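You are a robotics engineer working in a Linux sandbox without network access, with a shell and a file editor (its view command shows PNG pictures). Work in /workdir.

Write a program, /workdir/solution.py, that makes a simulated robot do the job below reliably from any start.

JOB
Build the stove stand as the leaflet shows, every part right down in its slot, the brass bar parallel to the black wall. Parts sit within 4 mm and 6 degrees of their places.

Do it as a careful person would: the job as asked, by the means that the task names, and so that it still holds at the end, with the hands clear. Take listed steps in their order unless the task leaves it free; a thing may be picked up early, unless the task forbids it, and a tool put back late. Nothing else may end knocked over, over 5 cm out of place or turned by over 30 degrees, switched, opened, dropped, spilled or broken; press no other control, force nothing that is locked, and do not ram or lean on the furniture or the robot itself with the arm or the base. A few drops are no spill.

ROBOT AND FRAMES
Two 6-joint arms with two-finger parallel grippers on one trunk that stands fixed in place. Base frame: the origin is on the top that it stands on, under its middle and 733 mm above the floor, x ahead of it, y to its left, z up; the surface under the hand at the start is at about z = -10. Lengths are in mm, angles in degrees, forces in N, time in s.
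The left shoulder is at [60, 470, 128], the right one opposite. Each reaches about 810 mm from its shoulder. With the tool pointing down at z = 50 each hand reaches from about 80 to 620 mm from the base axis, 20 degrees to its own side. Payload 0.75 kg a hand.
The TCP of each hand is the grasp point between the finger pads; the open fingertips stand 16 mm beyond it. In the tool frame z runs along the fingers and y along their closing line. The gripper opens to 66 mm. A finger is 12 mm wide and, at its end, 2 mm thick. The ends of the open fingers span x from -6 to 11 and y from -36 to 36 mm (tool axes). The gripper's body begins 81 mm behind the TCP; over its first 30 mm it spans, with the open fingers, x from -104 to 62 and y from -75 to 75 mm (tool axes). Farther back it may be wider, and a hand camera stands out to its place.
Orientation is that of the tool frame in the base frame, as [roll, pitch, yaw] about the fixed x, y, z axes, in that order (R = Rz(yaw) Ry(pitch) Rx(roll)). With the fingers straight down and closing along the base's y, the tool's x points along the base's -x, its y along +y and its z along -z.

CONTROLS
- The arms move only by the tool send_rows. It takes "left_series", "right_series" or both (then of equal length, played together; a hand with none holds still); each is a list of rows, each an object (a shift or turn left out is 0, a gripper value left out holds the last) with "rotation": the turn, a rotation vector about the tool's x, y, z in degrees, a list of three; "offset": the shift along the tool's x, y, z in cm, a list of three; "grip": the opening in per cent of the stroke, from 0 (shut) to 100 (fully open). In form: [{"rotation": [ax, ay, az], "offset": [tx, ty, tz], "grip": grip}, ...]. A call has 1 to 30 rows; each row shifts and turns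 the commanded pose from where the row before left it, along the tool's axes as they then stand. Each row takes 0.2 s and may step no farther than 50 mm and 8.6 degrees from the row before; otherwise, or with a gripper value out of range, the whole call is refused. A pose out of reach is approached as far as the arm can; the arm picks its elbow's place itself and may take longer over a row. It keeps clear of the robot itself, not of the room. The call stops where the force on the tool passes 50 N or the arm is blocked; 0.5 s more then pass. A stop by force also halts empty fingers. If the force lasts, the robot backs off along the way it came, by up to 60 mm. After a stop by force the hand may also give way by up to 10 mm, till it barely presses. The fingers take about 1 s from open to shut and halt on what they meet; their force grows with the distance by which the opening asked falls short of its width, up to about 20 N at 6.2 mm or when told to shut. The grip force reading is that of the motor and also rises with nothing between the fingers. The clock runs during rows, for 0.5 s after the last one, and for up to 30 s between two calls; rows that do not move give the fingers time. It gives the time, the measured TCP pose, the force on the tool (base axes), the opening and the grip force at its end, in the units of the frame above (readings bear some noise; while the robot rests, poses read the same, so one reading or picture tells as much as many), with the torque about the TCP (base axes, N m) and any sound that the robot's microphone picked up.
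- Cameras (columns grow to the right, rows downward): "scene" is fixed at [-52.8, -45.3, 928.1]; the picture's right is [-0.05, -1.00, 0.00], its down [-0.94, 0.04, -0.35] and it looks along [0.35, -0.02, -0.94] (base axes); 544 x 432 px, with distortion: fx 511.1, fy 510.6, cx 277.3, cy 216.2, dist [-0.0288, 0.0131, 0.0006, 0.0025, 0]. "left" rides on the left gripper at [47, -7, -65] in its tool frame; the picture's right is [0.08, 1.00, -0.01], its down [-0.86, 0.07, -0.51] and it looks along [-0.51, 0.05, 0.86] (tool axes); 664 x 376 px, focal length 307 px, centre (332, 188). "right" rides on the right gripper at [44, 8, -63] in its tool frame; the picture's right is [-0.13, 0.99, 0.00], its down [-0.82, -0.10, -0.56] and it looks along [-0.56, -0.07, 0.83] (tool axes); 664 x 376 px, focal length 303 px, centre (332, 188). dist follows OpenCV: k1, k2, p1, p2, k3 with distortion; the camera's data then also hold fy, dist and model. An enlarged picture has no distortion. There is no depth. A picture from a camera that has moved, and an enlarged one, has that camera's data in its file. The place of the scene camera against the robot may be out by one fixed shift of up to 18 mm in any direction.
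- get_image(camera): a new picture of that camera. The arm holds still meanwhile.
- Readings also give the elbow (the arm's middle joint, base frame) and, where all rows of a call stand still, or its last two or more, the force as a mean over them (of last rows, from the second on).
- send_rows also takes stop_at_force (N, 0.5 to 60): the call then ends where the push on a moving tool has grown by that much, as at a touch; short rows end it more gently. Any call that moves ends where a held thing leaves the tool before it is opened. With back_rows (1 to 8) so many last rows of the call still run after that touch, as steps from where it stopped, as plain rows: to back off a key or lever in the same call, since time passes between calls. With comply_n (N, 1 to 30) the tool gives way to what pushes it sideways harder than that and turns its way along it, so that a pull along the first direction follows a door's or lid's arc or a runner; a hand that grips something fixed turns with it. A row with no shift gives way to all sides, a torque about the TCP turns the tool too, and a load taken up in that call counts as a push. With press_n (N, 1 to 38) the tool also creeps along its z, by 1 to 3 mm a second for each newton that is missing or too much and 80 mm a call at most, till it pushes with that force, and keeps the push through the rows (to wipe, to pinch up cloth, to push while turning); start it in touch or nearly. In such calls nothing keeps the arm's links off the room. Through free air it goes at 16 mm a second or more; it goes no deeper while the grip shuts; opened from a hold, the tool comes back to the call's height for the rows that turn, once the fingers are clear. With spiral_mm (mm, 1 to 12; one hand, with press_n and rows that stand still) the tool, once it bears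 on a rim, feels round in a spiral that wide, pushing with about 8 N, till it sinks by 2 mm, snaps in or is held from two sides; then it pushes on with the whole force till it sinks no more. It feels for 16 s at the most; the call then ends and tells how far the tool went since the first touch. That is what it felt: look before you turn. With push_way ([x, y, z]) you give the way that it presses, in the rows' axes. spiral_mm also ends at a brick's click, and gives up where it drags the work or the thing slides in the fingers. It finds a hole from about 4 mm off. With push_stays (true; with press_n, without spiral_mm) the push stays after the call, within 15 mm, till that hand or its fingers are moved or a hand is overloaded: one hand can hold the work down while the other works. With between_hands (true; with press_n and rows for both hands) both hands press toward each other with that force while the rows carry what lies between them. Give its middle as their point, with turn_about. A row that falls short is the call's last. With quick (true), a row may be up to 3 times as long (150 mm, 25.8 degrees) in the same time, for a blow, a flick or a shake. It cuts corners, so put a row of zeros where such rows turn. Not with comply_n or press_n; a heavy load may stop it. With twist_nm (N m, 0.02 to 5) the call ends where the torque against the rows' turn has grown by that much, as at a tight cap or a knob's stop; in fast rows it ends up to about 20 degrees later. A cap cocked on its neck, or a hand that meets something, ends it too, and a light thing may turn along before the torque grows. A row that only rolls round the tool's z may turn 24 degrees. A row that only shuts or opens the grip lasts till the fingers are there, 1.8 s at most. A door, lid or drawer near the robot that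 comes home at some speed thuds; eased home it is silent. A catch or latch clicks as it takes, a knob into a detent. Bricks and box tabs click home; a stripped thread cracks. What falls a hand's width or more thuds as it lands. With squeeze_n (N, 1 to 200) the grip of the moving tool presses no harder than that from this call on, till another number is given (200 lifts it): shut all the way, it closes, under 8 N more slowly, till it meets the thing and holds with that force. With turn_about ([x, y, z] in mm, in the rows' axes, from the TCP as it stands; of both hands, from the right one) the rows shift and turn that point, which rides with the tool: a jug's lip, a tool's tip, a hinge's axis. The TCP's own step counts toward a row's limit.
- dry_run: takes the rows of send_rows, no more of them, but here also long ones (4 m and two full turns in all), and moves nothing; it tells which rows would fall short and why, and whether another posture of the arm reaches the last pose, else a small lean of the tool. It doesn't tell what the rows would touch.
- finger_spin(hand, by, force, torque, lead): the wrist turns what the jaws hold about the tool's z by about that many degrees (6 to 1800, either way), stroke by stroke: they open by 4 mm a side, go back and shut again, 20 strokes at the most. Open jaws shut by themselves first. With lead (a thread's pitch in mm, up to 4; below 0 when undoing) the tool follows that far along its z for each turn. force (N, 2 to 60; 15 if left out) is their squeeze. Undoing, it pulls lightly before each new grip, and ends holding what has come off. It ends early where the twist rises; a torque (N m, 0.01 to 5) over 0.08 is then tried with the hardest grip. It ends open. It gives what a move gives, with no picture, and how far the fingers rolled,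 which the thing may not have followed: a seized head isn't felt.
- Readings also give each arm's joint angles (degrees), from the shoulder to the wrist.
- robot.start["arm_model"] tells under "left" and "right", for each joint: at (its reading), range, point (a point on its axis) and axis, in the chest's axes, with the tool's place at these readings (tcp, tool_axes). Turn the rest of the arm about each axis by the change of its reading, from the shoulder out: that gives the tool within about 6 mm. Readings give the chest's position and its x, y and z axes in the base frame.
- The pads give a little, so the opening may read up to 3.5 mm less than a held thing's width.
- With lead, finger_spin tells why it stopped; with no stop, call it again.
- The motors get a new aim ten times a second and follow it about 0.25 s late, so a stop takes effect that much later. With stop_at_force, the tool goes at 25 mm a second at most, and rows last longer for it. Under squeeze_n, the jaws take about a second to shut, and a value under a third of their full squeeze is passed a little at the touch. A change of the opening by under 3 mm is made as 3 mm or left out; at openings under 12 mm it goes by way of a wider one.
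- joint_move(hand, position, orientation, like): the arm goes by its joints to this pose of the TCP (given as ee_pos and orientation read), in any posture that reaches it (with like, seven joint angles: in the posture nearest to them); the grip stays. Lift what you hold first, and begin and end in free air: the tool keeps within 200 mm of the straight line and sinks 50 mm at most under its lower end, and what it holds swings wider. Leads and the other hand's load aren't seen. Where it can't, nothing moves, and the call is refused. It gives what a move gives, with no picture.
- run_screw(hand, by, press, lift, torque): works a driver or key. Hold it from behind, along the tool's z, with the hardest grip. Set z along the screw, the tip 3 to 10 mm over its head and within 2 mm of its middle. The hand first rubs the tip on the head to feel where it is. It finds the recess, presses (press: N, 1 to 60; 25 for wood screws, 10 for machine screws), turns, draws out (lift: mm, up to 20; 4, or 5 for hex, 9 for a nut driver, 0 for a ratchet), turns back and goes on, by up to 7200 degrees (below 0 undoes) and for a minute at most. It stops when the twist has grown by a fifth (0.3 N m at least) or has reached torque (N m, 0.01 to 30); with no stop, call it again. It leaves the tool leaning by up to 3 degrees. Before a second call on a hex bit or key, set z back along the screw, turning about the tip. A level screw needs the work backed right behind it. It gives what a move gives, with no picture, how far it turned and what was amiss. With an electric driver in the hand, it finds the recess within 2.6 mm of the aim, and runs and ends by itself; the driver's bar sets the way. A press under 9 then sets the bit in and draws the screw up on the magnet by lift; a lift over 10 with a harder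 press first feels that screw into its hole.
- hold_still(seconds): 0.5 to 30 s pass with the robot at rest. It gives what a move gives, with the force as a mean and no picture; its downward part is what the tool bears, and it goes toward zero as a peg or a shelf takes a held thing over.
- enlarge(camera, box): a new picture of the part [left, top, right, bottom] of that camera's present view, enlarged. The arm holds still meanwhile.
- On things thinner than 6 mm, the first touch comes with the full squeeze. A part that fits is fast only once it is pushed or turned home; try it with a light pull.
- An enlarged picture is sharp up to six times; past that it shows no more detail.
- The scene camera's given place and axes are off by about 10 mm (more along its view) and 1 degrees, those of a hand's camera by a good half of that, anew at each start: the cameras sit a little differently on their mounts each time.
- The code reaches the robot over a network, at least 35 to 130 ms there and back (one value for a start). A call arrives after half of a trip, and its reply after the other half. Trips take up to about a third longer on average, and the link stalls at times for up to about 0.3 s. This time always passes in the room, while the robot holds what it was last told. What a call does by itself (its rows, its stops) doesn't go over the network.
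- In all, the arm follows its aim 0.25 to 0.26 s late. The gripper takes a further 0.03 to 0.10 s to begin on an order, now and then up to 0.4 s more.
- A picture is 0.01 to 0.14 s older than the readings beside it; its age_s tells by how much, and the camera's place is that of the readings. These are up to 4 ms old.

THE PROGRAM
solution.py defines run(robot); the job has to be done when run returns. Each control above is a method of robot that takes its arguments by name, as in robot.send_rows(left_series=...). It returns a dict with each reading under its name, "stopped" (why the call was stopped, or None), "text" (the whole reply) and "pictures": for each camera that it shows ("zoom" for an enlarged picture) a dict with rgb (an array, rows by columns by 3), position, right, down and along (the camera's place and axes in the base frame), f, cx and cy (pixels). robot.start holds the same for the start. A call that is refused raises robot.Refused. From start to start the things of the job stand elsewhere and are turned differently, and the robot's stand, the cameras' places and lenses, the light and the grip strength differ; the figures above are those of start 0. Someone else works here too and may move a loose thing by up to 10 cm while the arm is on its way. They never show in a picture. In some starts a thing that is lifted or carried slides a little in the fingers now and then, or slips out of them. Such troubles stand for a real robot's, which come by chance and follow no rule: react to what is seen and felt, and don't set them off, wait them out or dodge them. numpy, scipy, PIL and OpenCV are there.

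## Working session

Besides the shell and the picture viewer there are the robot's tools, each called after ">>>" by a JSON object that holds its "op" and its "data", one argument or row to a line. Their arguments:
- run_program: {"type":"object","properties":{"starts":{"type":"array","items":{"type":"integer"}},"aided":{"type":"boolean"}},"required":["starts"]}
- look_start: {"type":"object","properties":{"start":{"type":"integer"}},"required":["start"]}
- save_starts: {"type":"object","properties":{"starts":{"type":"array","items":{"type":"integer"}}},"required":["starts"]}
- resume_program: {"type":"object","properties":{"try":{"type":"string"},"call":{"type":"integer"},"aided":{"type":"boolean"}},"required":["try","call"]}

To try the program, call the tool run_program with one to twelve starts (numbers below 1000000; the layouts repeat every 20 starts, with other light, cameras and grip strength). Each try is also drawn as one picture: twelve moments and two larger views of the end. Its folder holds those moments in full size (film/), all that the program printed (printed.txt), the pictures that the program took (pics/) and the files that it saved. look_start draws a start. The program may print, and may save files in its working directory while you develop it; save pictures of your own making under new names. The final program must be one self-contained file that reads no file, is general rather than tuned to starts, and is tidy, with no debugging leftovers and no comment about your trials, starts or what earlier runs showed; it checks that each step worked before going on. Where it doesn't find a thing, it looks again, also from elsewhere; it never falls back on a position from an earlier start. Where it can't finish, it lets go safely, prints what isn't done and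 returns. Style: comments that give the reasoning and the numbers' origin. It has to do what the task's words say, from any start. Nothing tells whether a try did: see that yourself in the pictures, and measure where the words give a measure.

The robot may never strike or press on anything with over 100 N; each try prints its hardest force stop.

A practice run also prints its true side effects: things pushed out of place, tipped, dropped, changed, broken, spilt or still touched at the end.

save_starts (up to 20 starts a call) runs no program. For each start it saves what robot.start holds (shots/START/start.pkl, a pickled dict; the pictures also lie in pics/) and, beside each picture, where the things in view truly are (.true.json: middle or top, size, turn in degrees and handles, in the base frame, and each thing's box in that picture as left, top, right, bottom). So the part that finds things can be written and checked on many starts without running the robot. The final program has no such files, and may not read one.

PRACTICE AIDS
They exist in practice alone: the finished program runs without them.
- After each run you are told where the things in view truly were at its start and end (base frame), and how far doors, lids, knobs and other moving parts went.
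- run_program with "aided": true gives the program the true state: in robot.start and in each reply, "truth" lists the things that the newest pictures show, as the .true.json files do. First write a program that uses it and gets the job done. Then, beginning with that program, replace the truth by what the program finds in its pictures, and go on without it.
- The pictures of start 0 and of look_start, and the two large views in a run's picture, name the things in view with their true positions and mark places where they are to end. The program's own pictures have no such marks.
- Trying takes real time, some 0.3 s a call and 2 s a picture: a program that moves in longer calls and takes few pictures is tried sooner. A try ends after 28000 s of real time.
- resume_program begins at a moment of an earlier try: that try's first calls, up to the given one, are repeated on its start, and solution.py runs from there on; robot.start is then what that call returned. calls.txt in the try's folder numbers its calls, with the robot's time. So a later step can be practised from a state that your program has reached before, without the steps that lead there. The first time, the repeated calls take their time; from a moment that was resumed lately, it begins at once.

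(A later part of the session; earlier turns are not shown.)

```bash
cd /workdir && cat src/c_arm.py src/d_scene.py
```

```text
# ---------------------------------------------------------------- the arms

# Friction and sag about cancel on the way down. Going up they add, and leave the joints this far
# behind, as the readings show. The run-up to a pose is longer than that lag in each joint.
RISING = np.array([0, -1.0, -0.85, 0, 0.45, 0]) * DEG
LEAD = np.array([-0.15, -0.2, -0.3, -0.2, -0.1, -0.15]) * DEG
RUN_UP = np.array([1.5, -2.8, -2.2, 3, 2.2, 3]) * DEG


class Trouble(Exception):
    """A step didn't work."""


class Arm:
    """One arm with its camera.

    Joint angles are counted alike for both arms: swing, the upper arm's lean from upright, the
    elbow's bend, and the wrist's roll, bend and roll. A "true" pose is one with the calibration
    of the joints applied; the motors' readings and aims are without it.
    """

    def __init__(self, robot, side, readings):
        self.robot, self.side, self.readings = robot, side, readings
        model = robot.start["arm_model"][side]
        shoulder, elbow, wrist = np.array(model["point"])[[1, 3, 5]]
        self.shoulder = shoulder + robot.start["chest position"]
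        self.links = norm([elbow - shoulder, wrist - elbow, model["tcp"] - wrist], axis=1)
        self.outward = np.sign(self.shoulder[1])
        self.calibration = np.zeros(10)     # six joint offsets and the sag of joints 2 to 5
        self.aim = self.read()              # the commanded pose, which the robot doesn't report
        self.lead = LEAD.copy()             # by how much each joint's aim must exceed its goal
        picture = robot.start["pictures"][side]
        axes = Rotation.from_matrix(np.c_[picture["right"], picture["down"], picture["along"]])
        self.mount = inv(self.read()) @ pose(picture["position"], axes.as_matrix())
        self.lens = View(picture, np.eye(4), [])

    # ---- kinematics

    def forward(self, q):
        upper, fore, hand = self.links
        out = upper * np.sin(q[1]) + fore * np.sin(q[1] + q[2])
        up = upper * np.cos(q[1]) + fore * np.cos(q[1] + q[2])
        return (pose(self.shoulder) @ turn(Z, q[0]) @ shift(out, 0, up) @ turn(Y, q[1] + q[2])
                @ turn(Z, q[3]) @ turn(Y, q[4]) @ turn(Z, q[5]) @ shift(z=hand))

    def wrist(self, T):
        """The way from the shoulder to the wrist."""
        return T[:3, 3] - self.links[2] * T[:3, 2] - self.shoulder

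    def inverse(self, T):
        upper, fore, _ = self.links
        x, y, z = self.wrist(T)
        cosine = (x * x + y * y + z * z - upper ** 2 - fore ** 2) / (2 * upper * fore)
        bend = np.arccos(np.clip(cosine, -1, 1))
        lean = (np.arctan2(np.hypot(x, y), z)
                - np.arctan2(fore * np.sin(bend), upper + fore * np.cos(bend)))
        swing = np.arctan2(y, x)
        R = turn(Y, -lean - bend) @ turn(Z, -swing) @ T
        return np.array([swing, lean, bend, np.arctan2(R[1, 2], R[0, 2]),
                         np.arccos(np.clip(R[2, 2], -1, 1)), np.arctan2(R[2, 1], -R[2, 0])])

    @staticmethod
    def joint_error(q, calibration):
        """True minus read joint angles: an offset, and a sag that grows with the weight's lever."""
        fore = q[1] + q[2]
        hand = np.cos(fore) * np.cos(q[3]) * np.sin(q[4]) + np.sin(fore) * np.cos(q[4])
        levers = [0, (np.sin(q[1]) + np.sin(fore)) / 2, np.sin(fore) + 0.3 * hand,
                  -np.sin(fore) * np.sin(q[3]) * np.sin(q[4]), hand, 0]
        return calibration[:6] + np.r_[0, calibration[6:], 0] * levers

    def corrected(self, q):
        """Where the tool truly is at some joint readings."""
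        return self.forward(q + self.joint_error(q, self.calibration))

    def motors(self, T):
        """The joint readings at which the tool truly is at T."""
        q = self.inverse(T)
        rough = q - self.joint_error(q, self.calibration)
        return q - self.joint_error(rough, self.calibration)

    def strain(self, T):
        """How close a true pose comes to the arm's limits: 0 is easy, over 1 is out of reach."""
        if norm(self.wrist(T)) > self.links[:2].sum() - 6:
            return 1 + norm(self.wrist(T)) - self.links[:2].sum() + 6
        _, lean, bend, roll, nod, spin = self.motors(T) / DEG
        # Each joint's angle, where it gets uncomfortable, and its limit less a few degrees.
        ranges = [(lean, 68, 78), (bend, 45, 16), (bend, 135, 152), (nod, 35, 15), (nod, 112, 122),
                  (abs(roll), 70, 110), (abs(spin), 160, 170)]
        return max(0, *((angle - easy) / (limit - easy) for angle, easy, limit in ranges))

    def within_reach(self, T, strain=0.85):
        """T, leant outward as far as it takes for the wrist to get there."""
        axis = unit(np.cross(T[:3, 3] - self.shoulder, Z))
        leant = [about(T[:3, 3], turn(axis, angle * DEG)) @ T for angle in range(0, 61, 4)]
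        return min(leant, key=lambda U: max(self.strain(U), strain))

    def bearing(self, point):
        return np.arctan2(*(point - self.shoulder)[1::-1])

    def viewpoint(self, target, distance, lean=0, heading=0, spin=0):
        """The tool's pose at which the camera sees a target just clear of the fingertips.

        The tool leans outward, is turned about the vertical and spun about itself (degrees).
        """
        T = (turn(Z, self.bearing(target) + heading * DEG) @ turn(Y, -lean * DEG)
             @ turn(Z, spin * DEG) @ DOWN)
        ray = unit(FINGERTIP + 12 * X - self.mount[:3, 3])
        return pose(target - apply(T, self.mount[:3, 3] + distance * ray)) @ T

    def folded(self, swing=0, lean=10, radius=260):
        """A pose high up and near the shoulder, swung inward by some degrees."""
        return (pose(self.shoulder) @ turn(Z, -self.outward * swing * DEG) @ shift(radius, 0, 180)
                @ turn(Y, -lean * DEG) @ DOWN)

    # ---- readings

    def read(self):
        axes = Rotation.from_euler("xyz", self.readings[self.side + "_orientation"], degrees=True)
        return pose(self.readings[self.side + "_ee_pos"], axes.as_matrix())

    def joints(self):
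        return self.inverse(self.read())

    def pose(self):
        return self.corrected(self.joints())

    def gap(self):
        return self.readings[self.side + "_finger_gap"]

    def force(self):
        return np.array(self.readings[self.side + "_contact_force"])

    def look(self, points=None, margin=0.0):
        """A picture of all that the camera sees, or enlarged on some points (base frame)."""
        camera = self.pose() @ self.mount
        size = self.lens.size
        middle, share = size / 2, 1.0
        if points is not None:
            local = apply(inv(camera), points)
            pixels = self.lens.project(np.vstack([local - margin * (X + Y),
                                                  local + margin * (X + Y)]))
            low, high = np.clip([pixels.min(axis=0), pixels.max(axis=0)], 0, size)
            share = max(1 / 6, *((high - low) / size))      # no sharper beyond six times
            middle = np.clip((low + high) / 2, size * share / 2, size * (1 - share / 2))
        box = np.r_[middle - size * share / 2, middle + size * share / 2].round().astype(int)
        reply = self.robot.enlarge(camera=self.side, box=box.tolist())
        fingers = finger_shape(self.gap(), margin=0.6).at(inv(self.mount))
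        return View(reply["pictures"]["zoom"], camera, fingers.solids)

    # ---- motion

    def send(self, rows, **options):
        reply = self.robot.send_rows(**{self.side + "_series": rows}, **options)
        self.readings.update(reply)
        return reply

    def rows(self, aims):
        steps = [untwist(inv(a) @ b) for a, b in zip([self.aim] + aims, aims)]
        return [{"offset": (s[:3] / 10).tolist(), "rotation": (s[3:] / DEG).tolist()}
                for s in steps]

    def reset_aim(self):
        """Rows are relative to the commanded pose; only this control sets it outright."""
        keys = {"position": "_ee_pos", "orientation": "_orientation", "like": "_joint angles"}
        self.aim = self.read()
        with suppress(self.robot.Refused):
            self.readings.update(self.robot.joint_move(
                hand=self.side, **{k: self.readings[self.side + v] for k, v in keys.items()}))

    def follow(self, aims):
        """Sends one row per aim, and one at rest for the motors to catch up."""
        aims = aims + aims[-1:]
        for first in range(0, len(aims), 30):
            batch = aims[first:first + 30]
            reply = self.send(self.rows(batch))
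            self.aim = batch[-1]
            if reply["stopped"] or "short by" in reply["text"]:
                self.reset_aim()
                if reply["stopped"]:
                    raise Trouble(reply["stopped"].split(";")[0])
                break

    @staticmethod
    def line(A, B, speed):
        """Aims along the straight way from A to B at a speed in mm/s; a row lasts 0.2 s."""
        way = untwist(inv(A) @ B)
        count = int(np.ceil(max(norm(way[:3]) / (0.2 * speed), norm(way[3:]) / (5 * DEG), 0.1)))
        return [blend(A, B, (i + 1) / count) for i in range(count)]

    def lower(self, depth, speed=35):
        """Moves the aim straight down, which keeps the joints' friction as approach() left it."""
        end = self.forward(self.motors(shift(z=-depth) @ self.corrected(self.inverse(self.aim))))
        self.follow(self.line(self.aim, end, speed))

    def lift(self, height):
        """Goes straight up from where the tool is."""
        ends = [self.forward(self.motors(T) + RISING)
                for T in (self.pose(), self.within_reach(shift(z=height) @ self.pose(), 1))]
        self.follow(self.line(self.aim, ends[0], 80) + self.line(*ends, 50))

    def approach(self, end, run_up):
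        """Comes down to some joint aims in free air, each joint from the same side as ever.

        Friction then leaves the joints equally short each time, and the lead makes up for it.
        """
        aims = [self.forward(end + share * run_up) for share in (1, 0.7, 0.4, 0.17, 0)]
        self.follow(self.line(self.aim, aims[0], 130) + aims)

    def reach(self, T):
        self.approach(self.motors(T) + self.lead, RUN_UP)
        self.lead = np.clip(self.lead + 0.4 * (self.motors(T) - self.joints()), -DEG, DEG)

    def align(self, T, point, misfit):
        """Repeats the approach until misfit(), in which 1 stands for the play, is small enough.

        The first joint scatters most, so once it is near it is left stuck. The wrist then steers
        the point (tool frame) sideways and turns it about the vertical.
        """
        def error(U):
            return np.r_[(apply(U, point) - apply(T, point))[:2], untwist(U @ inv(T))[5]]

        goal = self.motors(T)
        for _ in range(2):
            if abs(self.joints() - goal)[0] > 0.3 * DEG:
                self.reach(T)
        slopes = np.array([(error(self.corrected(goal + 1e-4 * e)) - error(self.corrected(goal)))
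                           / 1e-4 for e in np.eye(6)]).T
        end = np.r_[self.joints()[0], (goal + self.lead)[1:]]
        expected = slopes[:, 0] * (end - goal)[0]
        for attempt in range(10):
            if misfit() < 0.75 + 0.07 * attempt and abs((self.pose() - T)[2, 3]) < 4:
                break
            end[3:] -= np.clip(np.linalg.solve(slopes[:, 3:], expected), -DEG, DEG)
            self.approach(end, RUN_UP * (0, 1, 1, 1, 1, 1))
            note("  align", error(self.pose()) * (1, 1, 1 / DEG), (self.pose() - T)[2, 3], misfit())
            expected = error(self.pose()) * max(0.35, 0.7 - 0.15 * attempt)

    def drag(self, path):
        """Pulls along true poses. The soft joints are aimed ahead by as much as they give way."""
        lead, gain = self.lead, np.array([0.5, 0, 0, 0.8, 0.8, 0.8])
        for T in path + path[-1:]:
            self.follow(self.line(self.aim, self.forward(self.motors(T) + lead), 50))
            lead = np.clip(lead + gain * (self.motors(T) - self.joints()), -6 * DEG, 6 * DEG)
            note("drag", d6(inv(T) @ self.pose()), lead / DEG, self.force())
            if norm(self.force()[:2]) > 30:     # the foot slides at 8 to 20 N
                break

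    def swing(self, *poses):
        """Moves through true poses joint by joint, which keeps to the joints' ranges."""
        knots = np.array([self.inverse(self.aim)] + [self.motors(T) + RISING for T in poses])
        fine = np.vstack([knots[:1]] + [np.linspace(a, b, 13)[1:]
                                        for a, b in zip(knots, knots[1:])])
        tools = [self.forward(q) for q in fine]
        steps = np.array([untwist(inv(a) @ b) for a, b in zip(tools, tools[1:])])
        # Eased in and out, the fastest row is 1.57 times the mean of 24 mm or 5 degrees.
        cost = np.maximum(norm(steps[:, :3], axis=1) / 24, norm(steps[:, 3:], axis=1) / (5 * DEG))
        done = np.r_[0, np.cumsum(cost + 1e-9)]
        shares = (1 - np.cos(np.linspace(0, np.pi, int(done[-1]) + 4)[1:])) / 2
        path = np.array([np.interp(shares * done[-1], done, joint) for joint in fine.T]).T
        self.follow([self.forward(q) for q in path])

    def open_to(self, gap):
        self.send([{"grip": float(np.clip(100 * gap / STROKE, 0, 100))}, {}])


# ---------------------------------------------------------------- the workplace

class Thing:
    """A thing on the table, or one that rides on a site: the foot, a holder or a hand."""

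    def __init__(self, name, scale, local=None, site=None):
        self.name, self.scale, self.local, self.site = name, scale, local, site
        self.kind = name.split()[-1]
        self.shape = SHAPES[name].scaled(scale)
        self.height = self.shape.points[:, 2].max()
        self.round = self.kind in ("dish", "burner")
        # The turns after which the thing is as before.
        self.turns = turns(12 if self.round else 4 if self.kind in ("foot", "post") else 2)

    def pose(self):
        return self.site.pose() @ self.local if self.site else self.local

    def put(self, T, site=None):
        self.site, self.local = site, inv(site.pose()) @ T if site else T

    def placed(self):
        return self.shape.at(self.pose())

    def entry(self):
        return ENTRY[self.kind] * self.scale

    def width(self):
        """Between the fingers."""
        half = {"post": POST_HALF, "burner": BURNER_RADIUS, "dish": 0.5}.get(self.kind, PLATE_HALF)
        return 2 * half * self.scale

    def grips(self):
        """The tool's poses in the part's frame, with a cost. It may pitch between the pads."""
        s = self.scale
        # Where the fingertips go: along, across, and how far below the top. The dish can be as
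        # wide as the gripper opens, so it is taken by its rim. A bar is taken beside its lap.
        spots = {"dish": [(0, j * (DISH_RADIUS - 0.5) * s, 8.5 * s) for j in (-1, 1)],
                 "burner": [(0, 0, 19 * s)], "post": [(0, 0, 30)], "wall": [(0, 0, 30)],
                 "bar": [(i * 18, 0, 10.5 * s) for i in (-1, 1)]}[self.kind]
        for (x, y, depth), pitch in product(spots, (0, 8, -8, 16, -16, 24, -24, 32, -32)):
            grip = (shift(x, y, self.height - depth) @ turn(Y, pitch * DEG) @ DOWN
                    @ pose(-FINGERTIP))
            yield ((pitch - 3) / 25) ** 2, grip


class Scene:
    """What is known of the arms and the things, and how to move and look among them."""

    def __init__(self, robot):
        readings = dict(robot.start)
        self.arms = [Arm(robot, side, readings) for side in ("left", "right")]
        self.things, self.fixtures = [], list(ROBOT_STANDS)
        self.lost = []          # things whose pose is only where they were last
        self.built = {}         # the seat of each part that is done
        self.foot, self.scale, self.table = None, 1.0, -5.0

    def other(self, arm):
        return self.arms[arm is self.arms[0]]

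    def nearest_arm(self, point):
        """The arm that is nearest to a point, unless it has its hand full."""
        return min(self.arms, key=lambda arm: (len(self.on(arm)), norm(point - arm.shoulder)))

    def on(self, site):
        return [thing for thing in self.things if thing.site is site]

    def supply(self, name):
        return [thing for thing in self.things if thing.name == name and thing not in self.built]

    def lose(self, thing):
        """Notes that a thing has to be searched for, and gives the reason to stop the step."""
        thing.put(thing.pose())
        self.lost.append(thing)
        return Trouble(f"the {thing.name} isn't where it should be")

    # ---- keeping clear

    def hand(self, arm):
        """The gripper with what it holds, in the tool frame."""
        return sum((part.shape.at(part.local) for part in self.on(arm)), gripper_shape(arm.gap()))

    def limb(self, arm, T):
        """The hand and the forearm at a pose of the tool."""
        swing, lean, bend, *_ = arm.inverse(T)
        elbow = (pose(arm.shoulder) @ turn(Z, swing) @ turn(Y, lean) @ shift(z=arm.links[0])
                 @ turn(Y, bend))
        return self.hand(arm).at(T) + FOREARM.at(elbow)

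    def obstacles(self, *without):
        gone = {*without, *self.lost, *self.arms}
        return self.fixtures + [thing.placed() for thing in self.things
                                if not {thing, thing.site} & gone]

    def room(self, shape, obstacles):
        """How far a shape stays from the table and from the obstacles, up to 30 mm."""
        return min(shape.points[:, 2].min() - self.table, distance(shape, obstacles))

    def route(self, arm, goal):
        """The lowest way through free air to a pose, and whether the other arm is in that way."""
        start, hand, obstacles = arm.pose(), self.hand(arm), self.obstacles()
        # The arm strays by up to 22 mm; only at its ends may the way be tighter than that.
        enough = min(22, *(self.room(hand.at(T), obstacles) - 2 for T in (start, goal)))
        options = []
        for height in (0, 150, 200, 250, 300):
            route = [arm.within_reach(shift(z=height - T[2, 3]) @ T)
                     for T in (start, goal) if T[2, 3] < height] + [goal]
            knots = [arm.inverse(T) for T in [start] + route]
            way = [arm.forward(q) for a, b in zip(knots, knots[1:])
                   for q in np.linspace(a, b, 2 + int(abs(b - a) @ JOINT_LEVERS / 25))]
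            rooms = [self.room(hand.at(T), obstacles) for T in way]
            options.append((min(*rooms, enough), height, route, way))
            if min(rooms) >= enough and min(rooms[3:-3], default=22) >= 22:
                break
        room, height, route, way = max(options)
        partner = self.limb(self.other(arm), self.other(arm).pose())
        gaps = [distance(self.limb(arm, T), [partner]) for T in way[::2] + way[-1:]]
        note("route", arm.side, height, room, min(gaps))
        return route, min(gaps) < min(25, gaps[0] - 2)

    def travel(self, arm, goal):
        route, blocked = self.route(arm, goal)
        if blocked:
            partner = self.other(arm)
            partner.swing(*self.route(partner, partner.folded())[0])
        arm.swing(*route)
        if norm((arm.pose() - goal)[:3, 3]) > 45:
            raise Trouble(f"the {arm.side} arm didn't get through")

    def park(self, arm):
        if norm((arm.pose() - arm.folded())[:3, 3]) > 45:
            self.travel(arm, arm.folded())

    def rise(self, arm):
        """Goes straight up till the hand, with what it holds, is clear of everything."""
        for _ in range(4):
            if self.room(self.hand(arm).at(arm.pose()), self.obstacles()) < 10:
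                arm.lift(42)

    # ---- looking

    def look(self, arm, things=(), margin=12):
        points = np.vstack([thing.placed().points for thing in things]) if things else None
        view = arm.look(points, margin)
        partner = self.other(arm)
        view.fingers += gripper_shape(partner.gap()).at(inv(view.camera) @ partner.pose()).solids
        return view

    def face(self, arm, point, heading=0):
        """Takes a hand to where its camera looks down on a point."""
        hand, obstacles = self.hand(arm), self.obstacles()
        choices = [arm.within_reach(arm.viewpoint(point, far, lean, heading + aside))
                   for far, lean, aside in product((310, 380), (10, 25, -10), (0, 35, -35))]
        self.travel(arm, min(choices, key=lambda T: max(arm.strain(T), 0.85)
                             - self.room(hand.at(T), obstacles) / 30))

    def fit(self, thing, sigma, views, guess=None, without=None):
        """Fits a thing together with the parts that sit in it."""
        riders = [part for part in self.on(thing) if part is not without]
        shape = sum((part.shape.at(part.local).thinned(3) for part in riders), thing.shape)
        cover = [planes for other in self.things if other not in [thing, *riders, *self.lost]
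                 for planes in other.placed().solids]
        fit = Fit(shape, thing.pose() if guess is None else guess, sigma, views, cover)
        show(thing.name, fit)
        return fit
```

```bash
cd /workdir && cat src/e_survey.py src/g_drag.py src/h_rescue.py src/z_job.py dev/h0.py
```

```text
# ---------------------------------------------------------------- calibration

# Two rounds of poses from which to look over the table: swing, lean and radius of Arm.folded().
ROUNDS = (((0, 10, 260), (35, 10, 260), (70, 0, 220), (105, 0, 180)),
          ((-15, 0, 180), (20, 0, 180), (50, 10, 300), (85, 0, 260), (120, 0, 180)))
# From where to see the foot, so that every joint varies: the arguments of Arm.viewpoint().
SIGHTS = ((350, 10, 0, 0), (360, 35, 0, 0), (285, 20, 40, 0), (245, 5, 0, 80), (245, 5, 0, -80),
          (285, 20, -40, 0))
TABLE = (310, 0), (410, 660)        # the middle and half size of all that the arms reach
# A shape that is truly there has 0.7 to 1 of its edges borne out, a wrong one 0.2 to 0.5.
FOUND = 0.6


def tour(scene, arm, lookouts):
    scene.park(scene.other(arm))
    for lookout in lookouts:
        scene.travel(arm, arm.folded(*lookout))
        yield scene.look(arm)


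def calibrate_mount(scene, arm):
    """Finds where the camera truly sits on the hand, from the open fingers in its pictures."""
    outline, views = finger_shape(STROKE), []
    for view in tour(scene, arm, ROUNDS[0]):
        views.append(view.moved(arm.mount, fingers=[]))
        if len(views) > 1:
            fit = Fit(Shape(outline.points, outline.directions), np.eye(4),
                      spread(5, 5, 5, .4, .4, .4), views[-2:], trials=4000)
            note("mount", arm.side, untwist(fit.pose)[:3], fit.support)
            if fit.support > FOUND:
                arm.mount = inv(fit.pose) @ arm.mount
                return
    raise Trouble(f"the {arm.side} camera doesn't show its fingers")


def sight_foot(scene, view, middle, half):
    """The foot's pose and size in one picture, or None. Size and distance are not yet told apart."""
    overhead, options = Overhead([view], middle, half), []
    for size in 1.07 ** np.arange(-3, 4):
        rests = [shift(z=scene.table + FOOT_TOP * (1 - size)) @ R for R in turns(72)[:18]]
        (score, guess), = overhead.find(SHAPES["foot"].scaled(size), rests, count=1)
        options.append((score, size, guess))
    _, size, guess = max(options)
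    fit = Fit(SHAPES["foot"].scaled(size), guess, spread(6, 6, 15, 3, 3, 3), [view], trials=3000)
    show("sight", fit)
    # With this much freedom, a false fit gets up to two thirds of its edges borne out.
    return (fit.pose, size) if fit.support > 0.8 and fit.count > 150 else None


def gather_sightings(scene, arm):
    """Looks at the foot from several sides. Gives the joint readings with its pose and size."""
    for view in tour(scene, arm, ROUNDS[0][1:] + ROUNDS[1]):
        first, sightings = sight_foot(scene, view, *TABLE), []
        if not first:
            continue
        target = np.r_[first[0][:2, 3], scene.table + FOOT_TOP]
        for sight in SIGHTS:
            scene.travel(arm, arm.within_reach(arm.viewpoint(target, *sight)))
            found = sight_foot(scene, scene.look(arm), target[:2], (200, 200))
            if found:
                sightings.append((arm, arm.joints(), *found))
                target[:2] = found[0][:2, 3]
        if len(sightings) >= 4:
            return sightings
    raise Trouble(f"the {arm.side} camera doesn't find the foot")


def calibrate(scene):
    """Fits the joints' errors and the kit's size so that all sightings show one level foot."""
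    sightings = []
    for arm in scene.arms:
        calibrate_mount(scene, arm)
        sightings += gather_sightings(scene, arm)
    first = sightings[0][2]
    # What a camera truly measures is the pose of a foot of unit size in its own frame.
    measured = []
    for arm, q, foot, size in sightings:
        foot = min((foot @ R for R in turns(4)), key=lambda T: angle_between(T, first))
        seen = inv(arm.forward(q) @ arm.mount) @ foot
        measured.append((arm, q, seen[:3, 3] / size, seen[:3, :3]))

    def unpack(p):
        own = {arm: (c[:10], about(FINGERTIP, twist(np.r_[0, 0, 0, c[10:]])) @ arm.mount)
               for arm, c in zip(scene.arms, p[5:].reshape(2, 13) * DEG)}
        return pose(p[:3]) @ turn(Z, p[3] * DEG), 1 + p[4] / 100, own

    def misfit(p):
        level, scale, own = unpack(p)
        # Joints are off by a few degrees, and the camera is turned by about half a degree.
        result = [p[5:] / np.tile([2] * 10 + [0.6] * 3, 2)]
        for arm, q, position, axes in measured:
            calibration, mount = own[arm]
            camera = arm.forward(q + arm.joint_error(q, calibration)) @ mount
            error = untwist(inv(level) @ camera @ pose(position * scale, axes))
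            result.append(error / spread(1, 1, 1, .25, .25, .25))
        return np.concatenate(result)

    start = np.r_[first[:3, 3], yaw_of(first) / DEG, np.zeros(27)]
    solution = least_squares(misfit, start, loss="soft_l1", f_scale=2, max_nfev=60, ftol=1e-4)
    note("joints", len(sightings), solution.x[:5], solution.fun[26:].reshape(-1, 6).std(0))
    level, scene.scale, own = unpack(solution.x)
    for arm in scene.arms:
        arm.calibration, arm.mount = own[arm]
    scene.foot, scene.table = Thing("foot", scene.scale, level), level[2, 3]
    scene.things.append(scene.foot)


# ---------------------------------------------------------------- finding the things

# Each thing's colour, the height and width of the patch that has it, and its least share there.
TINTS = {"foot": ("grey", 24, 120, .5), "plate holder": ("wood", 20, 120, .45),
         "post holder": ("wood", 20, 50, .6), "dish": ("brass", 10, 40, .6),
         "burner": ("purple", 15, 50, .08)}


def overview(scene, lookouts):
    return [view for arm in scene.arms if not scene.on(arm) for view in tour(scene, arm, lookouts)]


def ever_wider(scene, thing, views):
    """Batches of views to search in: those at hand or of its last place, then the whole table."""
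    if views:
        yield views, TABLE
    else:
        last = np.r_[thing.pose()[:2, 3], scene.table]
        arm = scene.nearest_arm(last)
        scene.face(arm, last)
        yield [scene.look(arm)], (last[:2], (260, 260))
    for lookouts in ROUNDS[::-1]:
        yield overview(scene, lookouts), TABLE


def search(scene, thing, views=()):
    """Finds a thing that stands on the table, and makes sure by a close look, which it returns."""
    colour, height, width, share = TINTS[thing.name]
    cover = [planes for shape in scene.obstacles() for planes in shape.solids]
    spins = turns(120)[:1 if thing.round else 120 // len(thing.turns)]
    last = thing.pose()
    for batch, area in ever_wider(scene, thing, views):
        overhead = Overhead(batch, *area, cover)
        tint = overhead.tint(colour, scene.table + height)
        # Wood that goes on far around is the floor.
        bonus = 0.4 * np.minimum(smoothed(tint, width) / share, 1)
        bonus -= 0.3 * (colour == "wood") * smoothed(tint, 330)
        for score, guess in overhead.find(thing.shape, [shift(z=scene.table) @ R for R in spins], bonus):
            note("candidate", thing.name, score, guess[:2, 3], yaw_of(guess) / DEG)
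            if score < 0.5:
                break
            thing.put(min((guess @ R for R in thing.turns), key=lambda T: angle_between(T, last)))
            arm = scene.nearest_arm(guess[:3, 3])
            scene.face(arm, guess[:3, 3])
            view = scene.look(arm, [thing], 50)
            fit = scene.fit(thing, spread(8, 8, 3, .6, .6, .01 if thing.round else 3), [view])
            if fit.support > FOUND and fit.count > 50:
                thing.put(fit.pose)
                scene.lost.remove(thing)
                return view
    raise Trouble(f"the {thing.name} isn't to be found")


def find_leaflet(scene, views):
    """Finds the leaflet's lower edge, a long straight line on the table, to keep clear of it."""
    cover = [planes for shape in scene.obstacles() for planes in shape.grown(8).solids]
    overhead = Overhead(views, (530, 0), (270, 600), cover)
    line = Shape.drawn([np.outer((-170, 170), X)], [], 4)
    rests = [shift(z=scene.table + 2) @ turn(Z, angle * DEG) for angle in range(-130, -50, 2)]
    (score, middle), = overhead.find(line, rests, count=1)
    # It goes on to either side for as long as the edge shows, on the whole.
    scores = overhead.scores(line.scaled(0.02).at(pose(-middle[:3, 3] * (1, 1, 0)) @ middle))
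    ends = []
    for side in (-1, 1):
        steps = side * np.arange(150, 350, CELL)
        evidence = overhead.read(scores, apply(middle, np.outer(steps, X)))
        ends.append(steps[np.argmax(np.cumsum(evidence - 0.15))] + side * 10)
    note("leaflet", score, middle[:2, 3], yaw_of(middle) / DEG, ends)
    if score > 0.25:
        # It is up to 300 high and leans back by at least 0.6 of that.
        half, centre = np.ptp(ends) / 2, np.mean(ends)
        face = [rectangle(half, 1, z, centre, 0.6 * z) for z in range(30, 301, 30)]
        scene.fixtures.append(bulk(rectangle(half, 110, 0, centre, 110), *face).at(middle))


def stock_plates(scene, holder, view):
    """Tells walls from bars by their height, and then the walls and the bars apart by colour."""
    s = scene.scale

    def plate(name, x):
        local = shift(x * s, 0, SLOT_FLOOR[name.split()[-1]] * s) @ turn(Z, 90 * DEG)
        return Thing(name, s, local, holder)

    def top(part):
        """How well the plate's top shows in a slot, and the colours just under it."""
        lower = Shape(solids=[block(80, 10, -10, part.height - 8)]).at(part.pose())
        fit = Fit(part.shape, part.pose(), PLAY[part.kind], [view], lower.solids)
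        ridge = np.outer(np.linspace(-40, 40, 40), X) * s + (part.height - 0.7) * Z
        return fit.support, view.sample(view.project(apply(fit.pose, ridge))[None])

    tops = {x: top(plate("red wall", x)) for x in PLATE_SLOTS}
    ranked = sorted(PLATE_SLOTS, key=lambda x: tops[x][0])
    bars = sorted(ranked[:2], key=lambda x: coloured(top(plate("steel bar", x))[1], "grey").mean())
    walls = sorted(ranked[2:], key=lambda x: coloured(tops[x][1], "red").mean())
    note("slots", [(round(t[0], 2), coloured(t[1], "red").mean()) for t in tops.values()], [coloured(top(plate("steel bar", x))[1], "grey").mean() for x in bars], bars, walls)
    names = ["brass bar", "steel bar", "black wall"] + ["red wall"] * 3
    scene.things += map(plate, names, bars + walls)


def survey(scene):
    for arm in scene.arms:
        arm.reset_aim()
        arm.open_to(STROKE)
    calibrate(scene)
    s, views = scene.scale, overview(scene, ROUNDS[0])

    def find(name):
        thing = Thing(name, s, np.eye(4))
        scene.things.append(thing)
        scene.lost.append(thing)
        return thing, search(scene, thing, views)

    stock_plates(scene, *find("plate holder"))
    holder, _ = find("post holder")
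    scene.things += [Thing("post", s, shift(x * s, 0, SLOT_FLOOR["post"] * s), holder)
                     for x in POST_SLOTS]
    find_leaflet(scene, views)
    find("burner")
    find("dish")


# ---------------------------------------------------------------- sliding the foot

EASY_REACH = 580        # from the shoulder to the wrist, with the elbow still bent by 36 degrees


def stretch(scene, foot, steps):
    """By how many mm the farthest of some seats overtaxes the arm that fetches its part."""
    result, pitch = -np.inf, 20 * DEG
    for name, seat in steps:
        part = scene.supply(name)[0]
        arm = scene.nearest_arm(part.pose()[:3, 3])
        top = apply(foot @ seat, (part.entry() + part.height + 10) * Z)
        ways = np.array([(foot @ seat @ R)[:3, 0] for R in part.turns])
        wrists = top + arm.links[2] * (np.cos(pitch) * Z + np.sin(pitch) * ways)
        result = max(result, norm(wrists - arm.shoulder, axis=1).min() - EASY_REACH)
    return result


def hook(arm, point):
    """The tool's pose with the shut fingers' tips at a point."""
    T = arm.within_reach(pose(point) @ turn(Z, arm.bearing(point)) @ DOWN, 0.3)
    return T @ pose(-FINGERTIP)


def best_drag(scene, steps):
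    """The straight pull at a socket that helps most: its cost, the socket and the foot's poses."""
    s, start, obstacles = scene.scale, scene.foot.pose(), scene.obstacles(scene.foot)
    outline = bulk(rectangle(75 * s, 75 * s, 5), rectangle(75 * s, 75 * s, 12))
    margin = min(15, distance(outline.at(start), obstacles) - 1)
    options = []
    for (i, j), R in product(CORNERS, turns(24)):
        # The fingers' wedge goes 11 mm into a socket.
        socket = np.array([i * SOCKET_OFFSET, j * SOCKET_OFFSET, FOOT_TOP - 11]) * s
        step, path = 10 * R[:3, 0], [start]
        while len(path) < 20:
            # A flat thing that is pulled at one point swings round behind it like a trailer.
            # Pushed, it would swerve to either side.
            point = apply(path[-1], socket)
            lever = (point - path[-1][:3, 3]) * (1, 1, 0)
            swing = np.cross(lever, step)[2] / ((90 * s) ** 2 + lever @ lever)
            path = path + [pose(step) @ about(point, turn(Z, swing)) @ path[-1]]
            if lever @ step < -200 or distance(outline.at(path[-1]), obstacles) < margin:
                break
            cost = max(stretch(scene, path[-1], steps), -12) + 0.5 * len(path)
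            options.append((cost, socket, path))
    return min(options, key=lambda option: option[0], default=(np.inf, None, None))


def drag_foot(scene, socket, path):
    foot = scene.foot
    arm = scene.nearest_arm(apply(path[0], socket))
    scene.travel(arm, shift(z=50) @ hook(arm, apply(path[0], socket)))
    locate(scene, arm, foot)
    hooks = [hook(arm, apply(foot.pose() @ inv(path[0]) @ T, socket)) for T in path]
    arm.open_to(0)
    arm.reach(shift(z=17) @ hooks[0])
    arm.align(shift(z=17) @ hooks[0], FINGERTIP, lambda: norm((arm.pose() - hooks[0])[:2, 3]) / 2)
    arm.lower((arm.pose() - hooks[0])[2, 3])
    arm.drag(hooks[1:])
    tip = apply(arm.pose(), FINGERTIP)
    end = min(path, key=lambda T: norm(apply(T, socket) - tip))
    foot.put(pose((tip - apply(end, socket)) * (1, 1, 0)) @ end)
    arm.lift(55)
    scene.face(arm, foot.pose()[:3, 3])
    arm.open_to(STROKE)
    view = scene.look(arm, [foot], 40)
    fit = max((scene.fit(foot, spread(6, 6, 2, .4, .4, 5), [view],
                         about(tip, turn(Z, swing * DEG)) @ foot.pose())
               for swing in range(-24, 25, 12)), key=lambda fit: fit.support)
    if fit.support < FOUND:
        raise scene.lose(foot)
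    foot.put(fit.pose)


def bring_foot_in_reach(scene, steps, due):
    """Slides the foot, which is too heavy to lift, till the steps that are due can be done."""
    for _ in range(5):
        now = stretch(scene, scene.foot.pose(), steps)
        note("stretch", now, stretch(scene, scene.foot.pose(), due))
        if stretch(scene, scene.foot.pose(), due) < 8:
            return
        then, socket, path = best_drag(scene, steps)
        note("DRAG", now, then, socket, path and d6(inv(path[0]) @ path[-1]))
        if then > now - 5:
            return
        drag_foot(scene, socket, path[:9])      # the forecast is rough, so look again after 80 mm


def recover(scene, thing):
    if thing.name not in TINTS:
        dropped(scene, thing)
    search(scene, thing)


# ---------------------------------------------------------------- the job

def leaflet_steps(scene):
    """The leaflet's steps, as a part's name and its seat in the foot's frame."""
    s, foot, sides = scene.scale, scene.foot.pose(), turns(4)

    def far_first(seats, arm):
        return sorted(seats, key=lambda seat: -norm((foot @ seat)[:3, 3] - arm.shoulder))

    posts = [R @ shift(SOCKET_OFFSET * s, SOCKET_OFFSET * s, SOCKET_FLOOR * s) for R in sides]
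    front, *rest = sorted(sides, key=lambda R: (foot @ R)[0, 1])
    wall = shift(0, SOCKET_OFFSET * s, FOOT_TOP * s)
    bar = front @ shift(z=(FOOT_TOP + WALL_HEIGHT - NOTCH_DEPTH) * s)
    return [("dish", shift(z=RECESS_FLOOR * s)),
            ("burner", shift(z=(RECESS_FLOOR + DISH_FLOOR) * s)),
            *(("post", seat) for seat in far_first(posts, scene.arms[0])),
            *(("red wall", seat) for seat in far_first([R @ wall for R in rest], scene.arms[1])),
            ("black wall", front @ wall), ("brass bar", bar), ("steel bar", bar @ sides[1])]


def step_back(scene):
    """Gets both hands into free air after a step that failed."""
    for arm in scene.arms:
        for part in scene.on(arm):
            if not holds(arm, part.width()):
                scene.lose(part)
        if not scene.on(arm):
            arm.open_to(arm.gap() + 13)
        with suppress(Trouble):
            scene.rise(arm)


def assemble(scene):
    failures = 0
    while len(scene.built) < 12:
        checkpoint(scene)
        try:
            for thing in list(scene.lost):
                recover(scene, thing)
            done = len(scene.built)
            if done <= 2:       # the sockets are still free to pull the foot by
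                if not any(map(scene.on, scene.arms)):
                    left = leaflet_steps(scene)[done:]
                    bring_foot_in_reach(scene, left, left if done == 2 else left[:1])
                scene.steps = leaflet_steps(scene)
            name, seat = scene.steps[done]
            plan = make_plan(scene, scene.supply(name), seat)
            if plan.part.site is not plan.arm:
                pick(scene, plan)
            place(scene, plan)
            failures = 0
        except Trouble as trouble:
            note("TROUBLE", trouble)
            step_back(scene)
            failures += 1
            if failures > 5:
                raise


def run(robot):
    scene = Scene(robot)
    try:
        survey(scene)
        assemble(scene)
        print("The stand is built.")
    except Trouble as trouble:
        print(f"Not done: {trouble}.")
    for arm in scene.arms:
        scene.park(arm)


# ---- dev harness
import pickle, time, os
np.set_printoptions(precision=2,suppress=True,linewidth=220)
NAMES={'cast foot':'foot','priming dish':'dish','purple burner':'burner','grooved post':'post','vented wall':'red wall','port wall':'black wall','brass cross bar':'brass bar','steel cross bar':'steel bar','post holder':'post holder','plate holder':'plate holder','leaflet':'leaflet'}
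def tpose(t): return shift(t['centre'][0],t['centre'][1],t['foot_top_z'][0])@turn(Z,t['yaw']*DEG)
CALLS=[0];TIME=[0]
def note(*a):
    with open('log.txt','a') as f: print(f'[{CALLS[0]}]',*[round(float(x),2) if isinstance(x,(float,np.floating)) else x for x in a],file=f)
def d6(T): return untwist(T)/spread(*[1]*6)
BEST={}
def show(tag,fit):
    note('   ',tag,d6(inv(fit.guess)@fit.pose),'sup',fit.support,fit.count)
    if BEST.get((CALLS[0],tag),-1)>fit.support: return
    BEST[CALLS[0],tag]=fit.support
    os.makedirs('ov',exist_ok=True)
    pl=fit.shape.at(fit.pose)
    for i,v in enumerate(fit.views):
        im=v.rgb.copy();ok=v.shows(pl.points,pl.solids+fit.cover)
        for u in v.project(pl.points[ok]).round().astype(int): im[u[1],u[0]]=(0,255,0)
        cv2.putText(im,f'{CALLS[0]} {tag} {fit.support:.2f}',(3,14),0,.5,(0,0,255),1)
        cv2.imwrite(f'ov/{CALLS[0]:04d}_{tag.replace(" ","_")}{i}.jpg',im[...,::-1],[cv2.IMWRITE_JPEG_QUALITY,90,cv2.IMWRITE_JPEG_SAMPLING_FACTOR,cv2.IMWRITE_JPEG_SAMPLING_FACTOR_444])
class Wrap:
    def __init__(s,r): s._r=r;s.start=r.start;s.Refused=r.Refused
    def __getattr__(s,n):
        def f(**k):
            CALLS[0]+=1;r=getattr(s._r,n)(**k);TIME[0]=r.get('t',TIME[0])
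            extra=[l for l in r['text'].split('\n') if any(w in l for w in('short','sound','heard','thud','click'))]
            if r.get('stopped') or extra: note('REPLY',r.get('t'),r.get('stopped'),extra)
            if r.get('truth'): TRUTH[:]=r['truth']
            return r
        return f
TRUTH=[]
def flat(sc):
    A={a:a.side for a in sc.arms}
    ref=lambda x:None if x is None else A[x] if x in A else sc.things.index(x)
    return dict(calls=CALLS[0],rd={k:v for k,v in sc.arms[0].readings.items() if k!='pictures'},arms=[{k:getattr(a,k) for k in('calibration','aim','lead','mount')} for a in sc.arms],
      things=[(t.name,t.scale,t.local,ref(t.site)) for t in sc.things],fx=[(f.points,f.directions,f.solids) for f in sc.fixtures[len(ROBOT_STANDS):]],scale=sc.scale,table=sc.table,
      lost=[ref(t) for t in sc.lost],built=[(ref(t),s) for t,s in sc.built.items()],steps=getattr(sc,'steps',None),truth=list(TRUTH))
def checkpoint(sc):
    note('CHECKPOINT',len(sc.built),TIME[0]);pickle.dump(flat(sc),open(f'ck{CALLS[0]}.pkl','wb'))
def unflat(w,d):
    sc=Scene(w);CALLS[0]=d['calls']
    sc.arms[0].readings.update(d['rd'])
    for a,s in zip(sc.arms,d['arms']): a.__dict__.update(s)
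    sc.things=[Thing(n,s,l) for n,s,l,_ in d['things']]
    for t,(*_,r) in zip(sc.things,d['things']): t.site=None if r is None else sc.things[r] if isinstance(r,int) else sc.arms[r=='right']
    sc.fixtures+=[Shape(*f) for f in d['fx']];sc.scale,sc.table=d['scale'],d['table'];sc.foot=sc.things[0]
    sc.lost=[sc.things[i] for i in d['lost']];sc.built={sc.things[i]:s for i,s in d['built']};sc.steps=d['steps']
    return sc
def restore(robot,path):
    w=Wrap(robot);w.start=dict(pickle.load(open(os.path.dirname(path)+'/start.pkl','rb')));pickle.dump(w.start,open('start.pkl','wb'))
    return unflat(w,pickle.load(open(path,'rb')))
def vflat(v): return dict(rgb=v.rgb,f=v.f,cx=v.centre[0]+.5,cy=v.centre[1]+.5),v.camera,v.fingers
class Quit(BaseException): pass
def dropped(sc,thing):
    p=np.r_[thing.pose()[:2,3],sc.table];vs=[];note('DROPPED',thing.name,thing.pose()[:3,3]);print('DROPPED',thing.name,thing.pose()[:3,3].round(),CALLS[0])
    for a in sorted(sc.arms,key=lambda a:norm(p-a.shoulder)):
        a.open_to(STROKE)
        for h in(-40,40):
            if norm(p-a.shoulder)<720:
                with suppress(Trouble): sc.face(a,p,h);vs.append(sc.look(a))
    pickle.dump(dict(flat(sc),views=[vflat(v) for v in vs]),open(f'drop{CALLS[0]}.pkl','wb'))
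    raise Quit
_run=run
def run(robot):
    pickle.dump(robot.start,open('start.pkl','wb'))
    with suppress(Quit): _run(Wrap(robot))
```

```bash
cd /workdir && cat src/f_handle.py
```

```text
# ---------------------------------------------------------------- planning

Plan = namedtuple("Plan", "cost arm part grip seat")


def effort(scene, arm, T, rise, hand, obstacles):
    """The cost of working at a tool pose that is reached from straight above."""
    strain = max(arm.strain(T), arm.strain(shift(z=rise) @ T))
    if strain > 1:
        return np.inf
    body = scene.room(GRIPPER_BODY.at(T), obstacles)
    if body < 5 or scene.room(hand.at(T), obstacles) < 0:
        return np.inf
    return 2 * strain ** 2 + max(0, 1 - body / 30) + 0.3 * (arm.inverse(T)[5] / np.pi) ** 2


def make_plan(scene, parts, seat):
    """The easiest way to bring one of some like parts to a seat on the foot."""
    hand = gripper_shape(min(STROKE, parts[0].width() + 12))
    rise = max(42, parts[0].entry() + 20)
    best = Plan(np.inf, *[None] * 4)
    for part in [part for part in parts if part.site in scene.arms] or parts:
        obstacles, held = scene.obstacles(part), part.site in scene.arms
        options = [((0, inv(part.local)), part.site)] if held else product(part.grips(), scene.arms)
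        for (cost, grip), arm in options:
            if cost >= best.cost:
                continue
            picks = [0] if held else [effort(scene, arm, part.pose() @ R @ grip, 52, hand, obstacles)
                                      for R in part.turns]
            if cost + min(picks) >= best.cost:
                continue
            puts = [effort(scene, arm, scene.foot.pose() @ seat @ R @ grip, rise, hand, obstacles)
                    for R in part.turns]
            if cost + min(picks) + min(puts) < best.cost:
                before, after = part.turns[np.argmin(picks)], part.turns[np.argmin(puts)]
                best = Plan(cost + min(picks) + min(puts), arm, part, before @ grip,
                            seat @ after @ inv(before))
    if best.arm is None:
        raise Trouble(f"no arm can bring the {parts[0].name} to its place")
    note("PLAN", best.part.name, best.arm.side, best.cost, np.arccos(-best.grip[2, 2]) / DEG)
    return best


def watch(scene, plan):
    """Sends the free hand to where it sees the part over its seat, and a plate not edge-on."""
    arm, part, foot = scene.other(plan.arm), plan.part, scene.foot
    mouth = foot.pose() @ shift(z=part.entry() + 5) @ plan.seat
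    busy = [gripper_shape(20).at(mouth @ plan.grip)]
    points, target = apply(mouth, part.shape.points[::5]), apply(mouth, part.height / 2 * Z)
    cover = [planes for shape in scene.obstacles(part) + busy for planes in shape.solids]
    passes = [blend(plan.arm.pose(), shift(z=30) @ mouth @ plan.grip, k / 3) for k in range(4)]
    obstacles = scene.obstacles() + busy + [scene.limb(plan.arm, T) for T in passes]

    def merit(T):
        if arm.strain(T) > 0.9 or scene.room(scene.limb(arm, T), obstacles) < 30:
            return -np.inf
        view = arm.lens.moved(T @ arm.mount, finger_shape(STROKE, 3).at(inv(arm.mount)).solids)
        facing = abs(unit(view.camera[:3, 3] - target) @ mouth[:3, 1]) + (len(part.turns) > 2)
        return (view.shows(points, cover).mean() + min(facing, 0.55)
                + 0.5 * view.shows(foot.placed().points[::5]).mean())

    middle = (target + foot.pose()[:3, 3] + 100 * Z) / 2
    choices = [arm.viewpoint(middle, far, lean, heading) for far, lean, heading
               in product((350, 430), (42, 30, 18), (0, -25, 25, -50, 50))] + [arm.folded(45)]
    merits, now = np.array([merit(T) for T in choices]), merit(arm.pose())
    note("watch", merits.max(), now)
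    for k in np.argsort(-merits + 0.003 * np.arange(len(merits)))[:4]:
        if merits[k] > now + 0.15 and not scene.route(arm, choices[k])[1]:
            scene.travel(arm, choices[k])
            break


# ---------------------------------------------------------------- measuring at the work

def locate(scene, arm, part):
    """Measures a part that is about to be picked, as this arm sees it."""
    base = part.site or part
    sigma = spread(6, 6, 3, .6, .6, .01 if base.round else 1.5)
    fit = scene.fit(base, sigma, [scene.look(arm, [base, part], 20)])
    if fit.support < FOUND:
        raise scene.lose(base)
    base.put(fit.pose)
    if part.site:
        fit = scene.fit(part, PLAY[part.kind], [scene.look(arm, [part])])
        if fit.support < 0.5:
            raise scene.lose(part)
        part.put(fit.pose, base)


def both_views(scene, arm, part):
    """A picture from each hand, both placed by the stand as the first one sees it."""
    foot, views = scene.foot, []
    for eye in (arm, scene.other(arm)):
        view = scene.look(eye, [foot, part, *scene.on(foot)])
        for wider in (1, 3):
            fit = scene.fit(foot, wider * spread(2.5, 2.5, 1.5, .3, .3, .8), [view], without=part)
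            if fit.support > FOUND:
                if not views:
                    foot.put(fit.pose)
                view.camera = foot.pose() @ inv(fit.pose) @ view.camera
                views.append(view)
                break
    if not views:
        raise scene.lose(foot)
    return views


def measure_held(scene, arm, part):
    """Measures how a part sits in the fingers. It may have slid down or swivelled in them."""
    views = both_views(scene, arm, part)
    sigma = spread(2.5, 2, 3, 2, 3, .01 if part.round else 2)
    depth = part.height - apply(inv(part.local), FINGERTIP)[2]
    fits = {slide: scene.fit(part, sigma, views, shift(z=-slide) @ part.pose())
            for slide in range(0, max(1, int(depth)), 8)}
    fit = fits[max(fits, key=lambda slide: fits[slide].support - 0.001 * slide)]
    if fit.support < FOUND:
        fit = scene.fit(part, sigma * (3, 2, 3, 2, 6, 1), views)
    if fit.support < 0.5:
        raise Trouble(f"the {part.name} doesn't show in the fingers")
    note("grip", d6(inv(part.pose()) @ fit.pose), [round(f.support, 2) for f in fits.values()])
    part.put(fit.pose, arm)
    return views


def mouth_of(scene, part, seat, views):
    """The pose, in the foot's frame, at which a part begins to enter its seat.

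    The parts that take it have some play in their own seats, so they are measured too.
    """
    mouth = shift(z=part.entry()) @ seat

    def tops(kind, axis):
        """The tops of the two parts of a kind that lie on an axis of the mouth, in its frame."""
        found = []
        for guide in scene.built:
            if guide.kind == kind and abs((inv(seat) @ guide.local)[1 - axis, 3]) < 20:
                fit = scene.fit(guide, spread(.6, .3, .3, .7, .7, 1), views)
                if fit.support > FOUND:
                    guide.put(fit.pose, scene.foot)
                found.append(apply(inv(mouth) @ guide.local, guide.height * Z))
        note("tops", kind, found)
        return sorted(found, key=lambda top: top[axis])

    if part.kind in ("wall", "bar"):
        a, b = tops("post" if part.kind == "wall" else "wall", 0)
        middle = (a + b) / 2
        if part.name == "brass bar":        # its lap has to line up with the other two notches
            middle[0] = np.mean(tops("wall", 1), axis=0)[0]
        if part.name == "steel bar":
            lap, = tops("bar", 0)
            middle[:2] = lap[0], (middle[1] + 2 * lap[1]) / 3
        mouth = mouth @ pose(middle) @ turn(Z, np.arctan2(*(b - a)[1::-1]))
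    if part.kind == "burner":
        dish, = (thing for thing in scene.built if thing.kind == "dish")
        mouth[:2, 3] = dish.local[:2, 3]
    return mouth


def seated(scene, part, seat):
    """Whether a part is well within the 4 mm and 6 degrees that the job allows."""
    error = inv(scene.foot.pose() @ seat) @ part.pose()
    middle = part.height / 2 * Z
    turned = untwist(error)[3:] * (1, 1, not part.round)
    note("seated?", part.name, apply(error, middle) - middle, turned / DEG)
    return norm(apply(error, middle) - middle) < 3.2 and norm(turned) < 5 * DEG


# ---------------------------------------------------------------- picking and placing

def holds(arm, width):
    """Empty fingers shut to zero, and the pads give by up to 3.5 mm."""
    return max(0.25, width - 3.5) < arm.gap() < width + 2.5


def pick(scene, plan):
    _, arm, part, grip, _ = plan
    clear = part.height - apply(grip, FINGERTIP)[2] + 6     # fingertips just over its top
    arm.open_to(STROKE)
    scene.travel(arm, shift(z=clear + 20) @ part.pose() @ grip)
    watch(scene, plan)
    arm.reach(shift(z=clear + 14) @ part.pose() @ grip)
    locate(scene, arm, part)
    goal = part.pose() @ grip
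    arm.open_to(part.width() + 13)
    play = np.array([2.5, min(2, (arm.gap() - part.width()) / 3)])
    for _ in range(4):
        arm.reach(shift(z=clear) @ goal)
        if np.all(abs((arm.pose() - goal)[:2, 3] @ goal[:2, :2]) < play):
            break
    for _ in range(3):
        if (arm.pose() - goal)[2, 3] > 2:
            arm.lower((arm.pose() - goal)[2, 3])
    note("at", d6(inv(goal) @ arm.pose()))
    if norm((arm.pose() - goal)[:3, 3]) > 7:
        raise Trouble(f"the fingers don't get round the {part.name}")
    arm.open_to(0)
    note("shut", d6(inv(goal) @ arm.pose()), arm.gap(), part.width())
    if not holds(arm, part.width()):
        raise Trouble(f"the fingers missed the {part.name}")
    part.put(part.pose(), arm)
    scene.rise(arm)


def insert(scene, plan):
    """One try at bringing the part from over its seat right down into it."""
    _, arm, part, _, seat = plan
    mouth = mouth_of(scene, part, seat, measure_held(scene, arm, part))
    mouth = scene.foot.pose() @ mouth

    def depth():
        return (mouth - part.pose())[2, 3]

    def misfit():
        reach, along, across = SLACK[part.kind]
        ends = np.outer((-reach, reach), X) * scene.scale
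        return abs((apply(inv(mouth) @ part.pose(), ends) - ends)[:, :2] / (along, across)).max()

    arm.align(shift(z=4) @ mouth @ inv(part.local), part.local[:3, 3], misfit)
    note("aligned", d6(inv(mouth) @ part.pose()))
    arm.lower(7 - depth())
    note("ENTRY", part.kind, depth() > 3.3, d6(inv(mouth) @ part.pose()), arm.force())
    if depth() < 3.3:
        return False
    # The arm presses with about 1 N per mm, so short strokes keep a jam gentle.
    lag = 0
    while part.entry() - depth() > 1.5 and lag < 9:
        stroke, before = min(part.entry() - depth() + 4, 22), depth()
        arm.lower(stroke, 45)
        lag = max(0, lag + stroke - (depth() - before))
        note("down", d6(inv(mouth) @ part.pose()), part.entry(), lag, arm.force())
    measure_held(scene, arm, part)
    return seated(scene, part, seat)


def place(scene, plan):
    _, arm, part, _, seat = plan

    def hover(height):
        return shift(z=part.entry() + height) @ scene.foot.pose() @ seat @ inv(part.local)

    # The first look is from high enough for a part that has slid down in the fingers.
    scene.travel(arm, arm.within_reach(hover(30), 1))
    watch(scene, plan)
    measure_held(scene, arm, part)
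    for _ in range(6):
        arm.reach(hover(7))
        if insert(scene, plan):
            break
        scene.rise(arm)
    else:
        raise Trouble(f"the {part.name} doesn't go in")
    arm.open_to(part.width() + 16)
    part.put(part.pose(), scene.foot)
    arm.lift(42)
    scene.rise(arm)
    arm.open_to(STROKE)
    views = both_views(scene, arm, part)
    fit = scene.fit(part, 1.5 * PLAY[part.kind], views, scene.foot.pose() @ seat)
    if fit.support < 0.5:
        raise scene.lose(part)
    part.put(fit.pose, scene.foot)
    if not seated(scene, part, seat):
        raise Trouble(f"the {part.name} isn't right down in its place")
    scene.built[part] = seat
```

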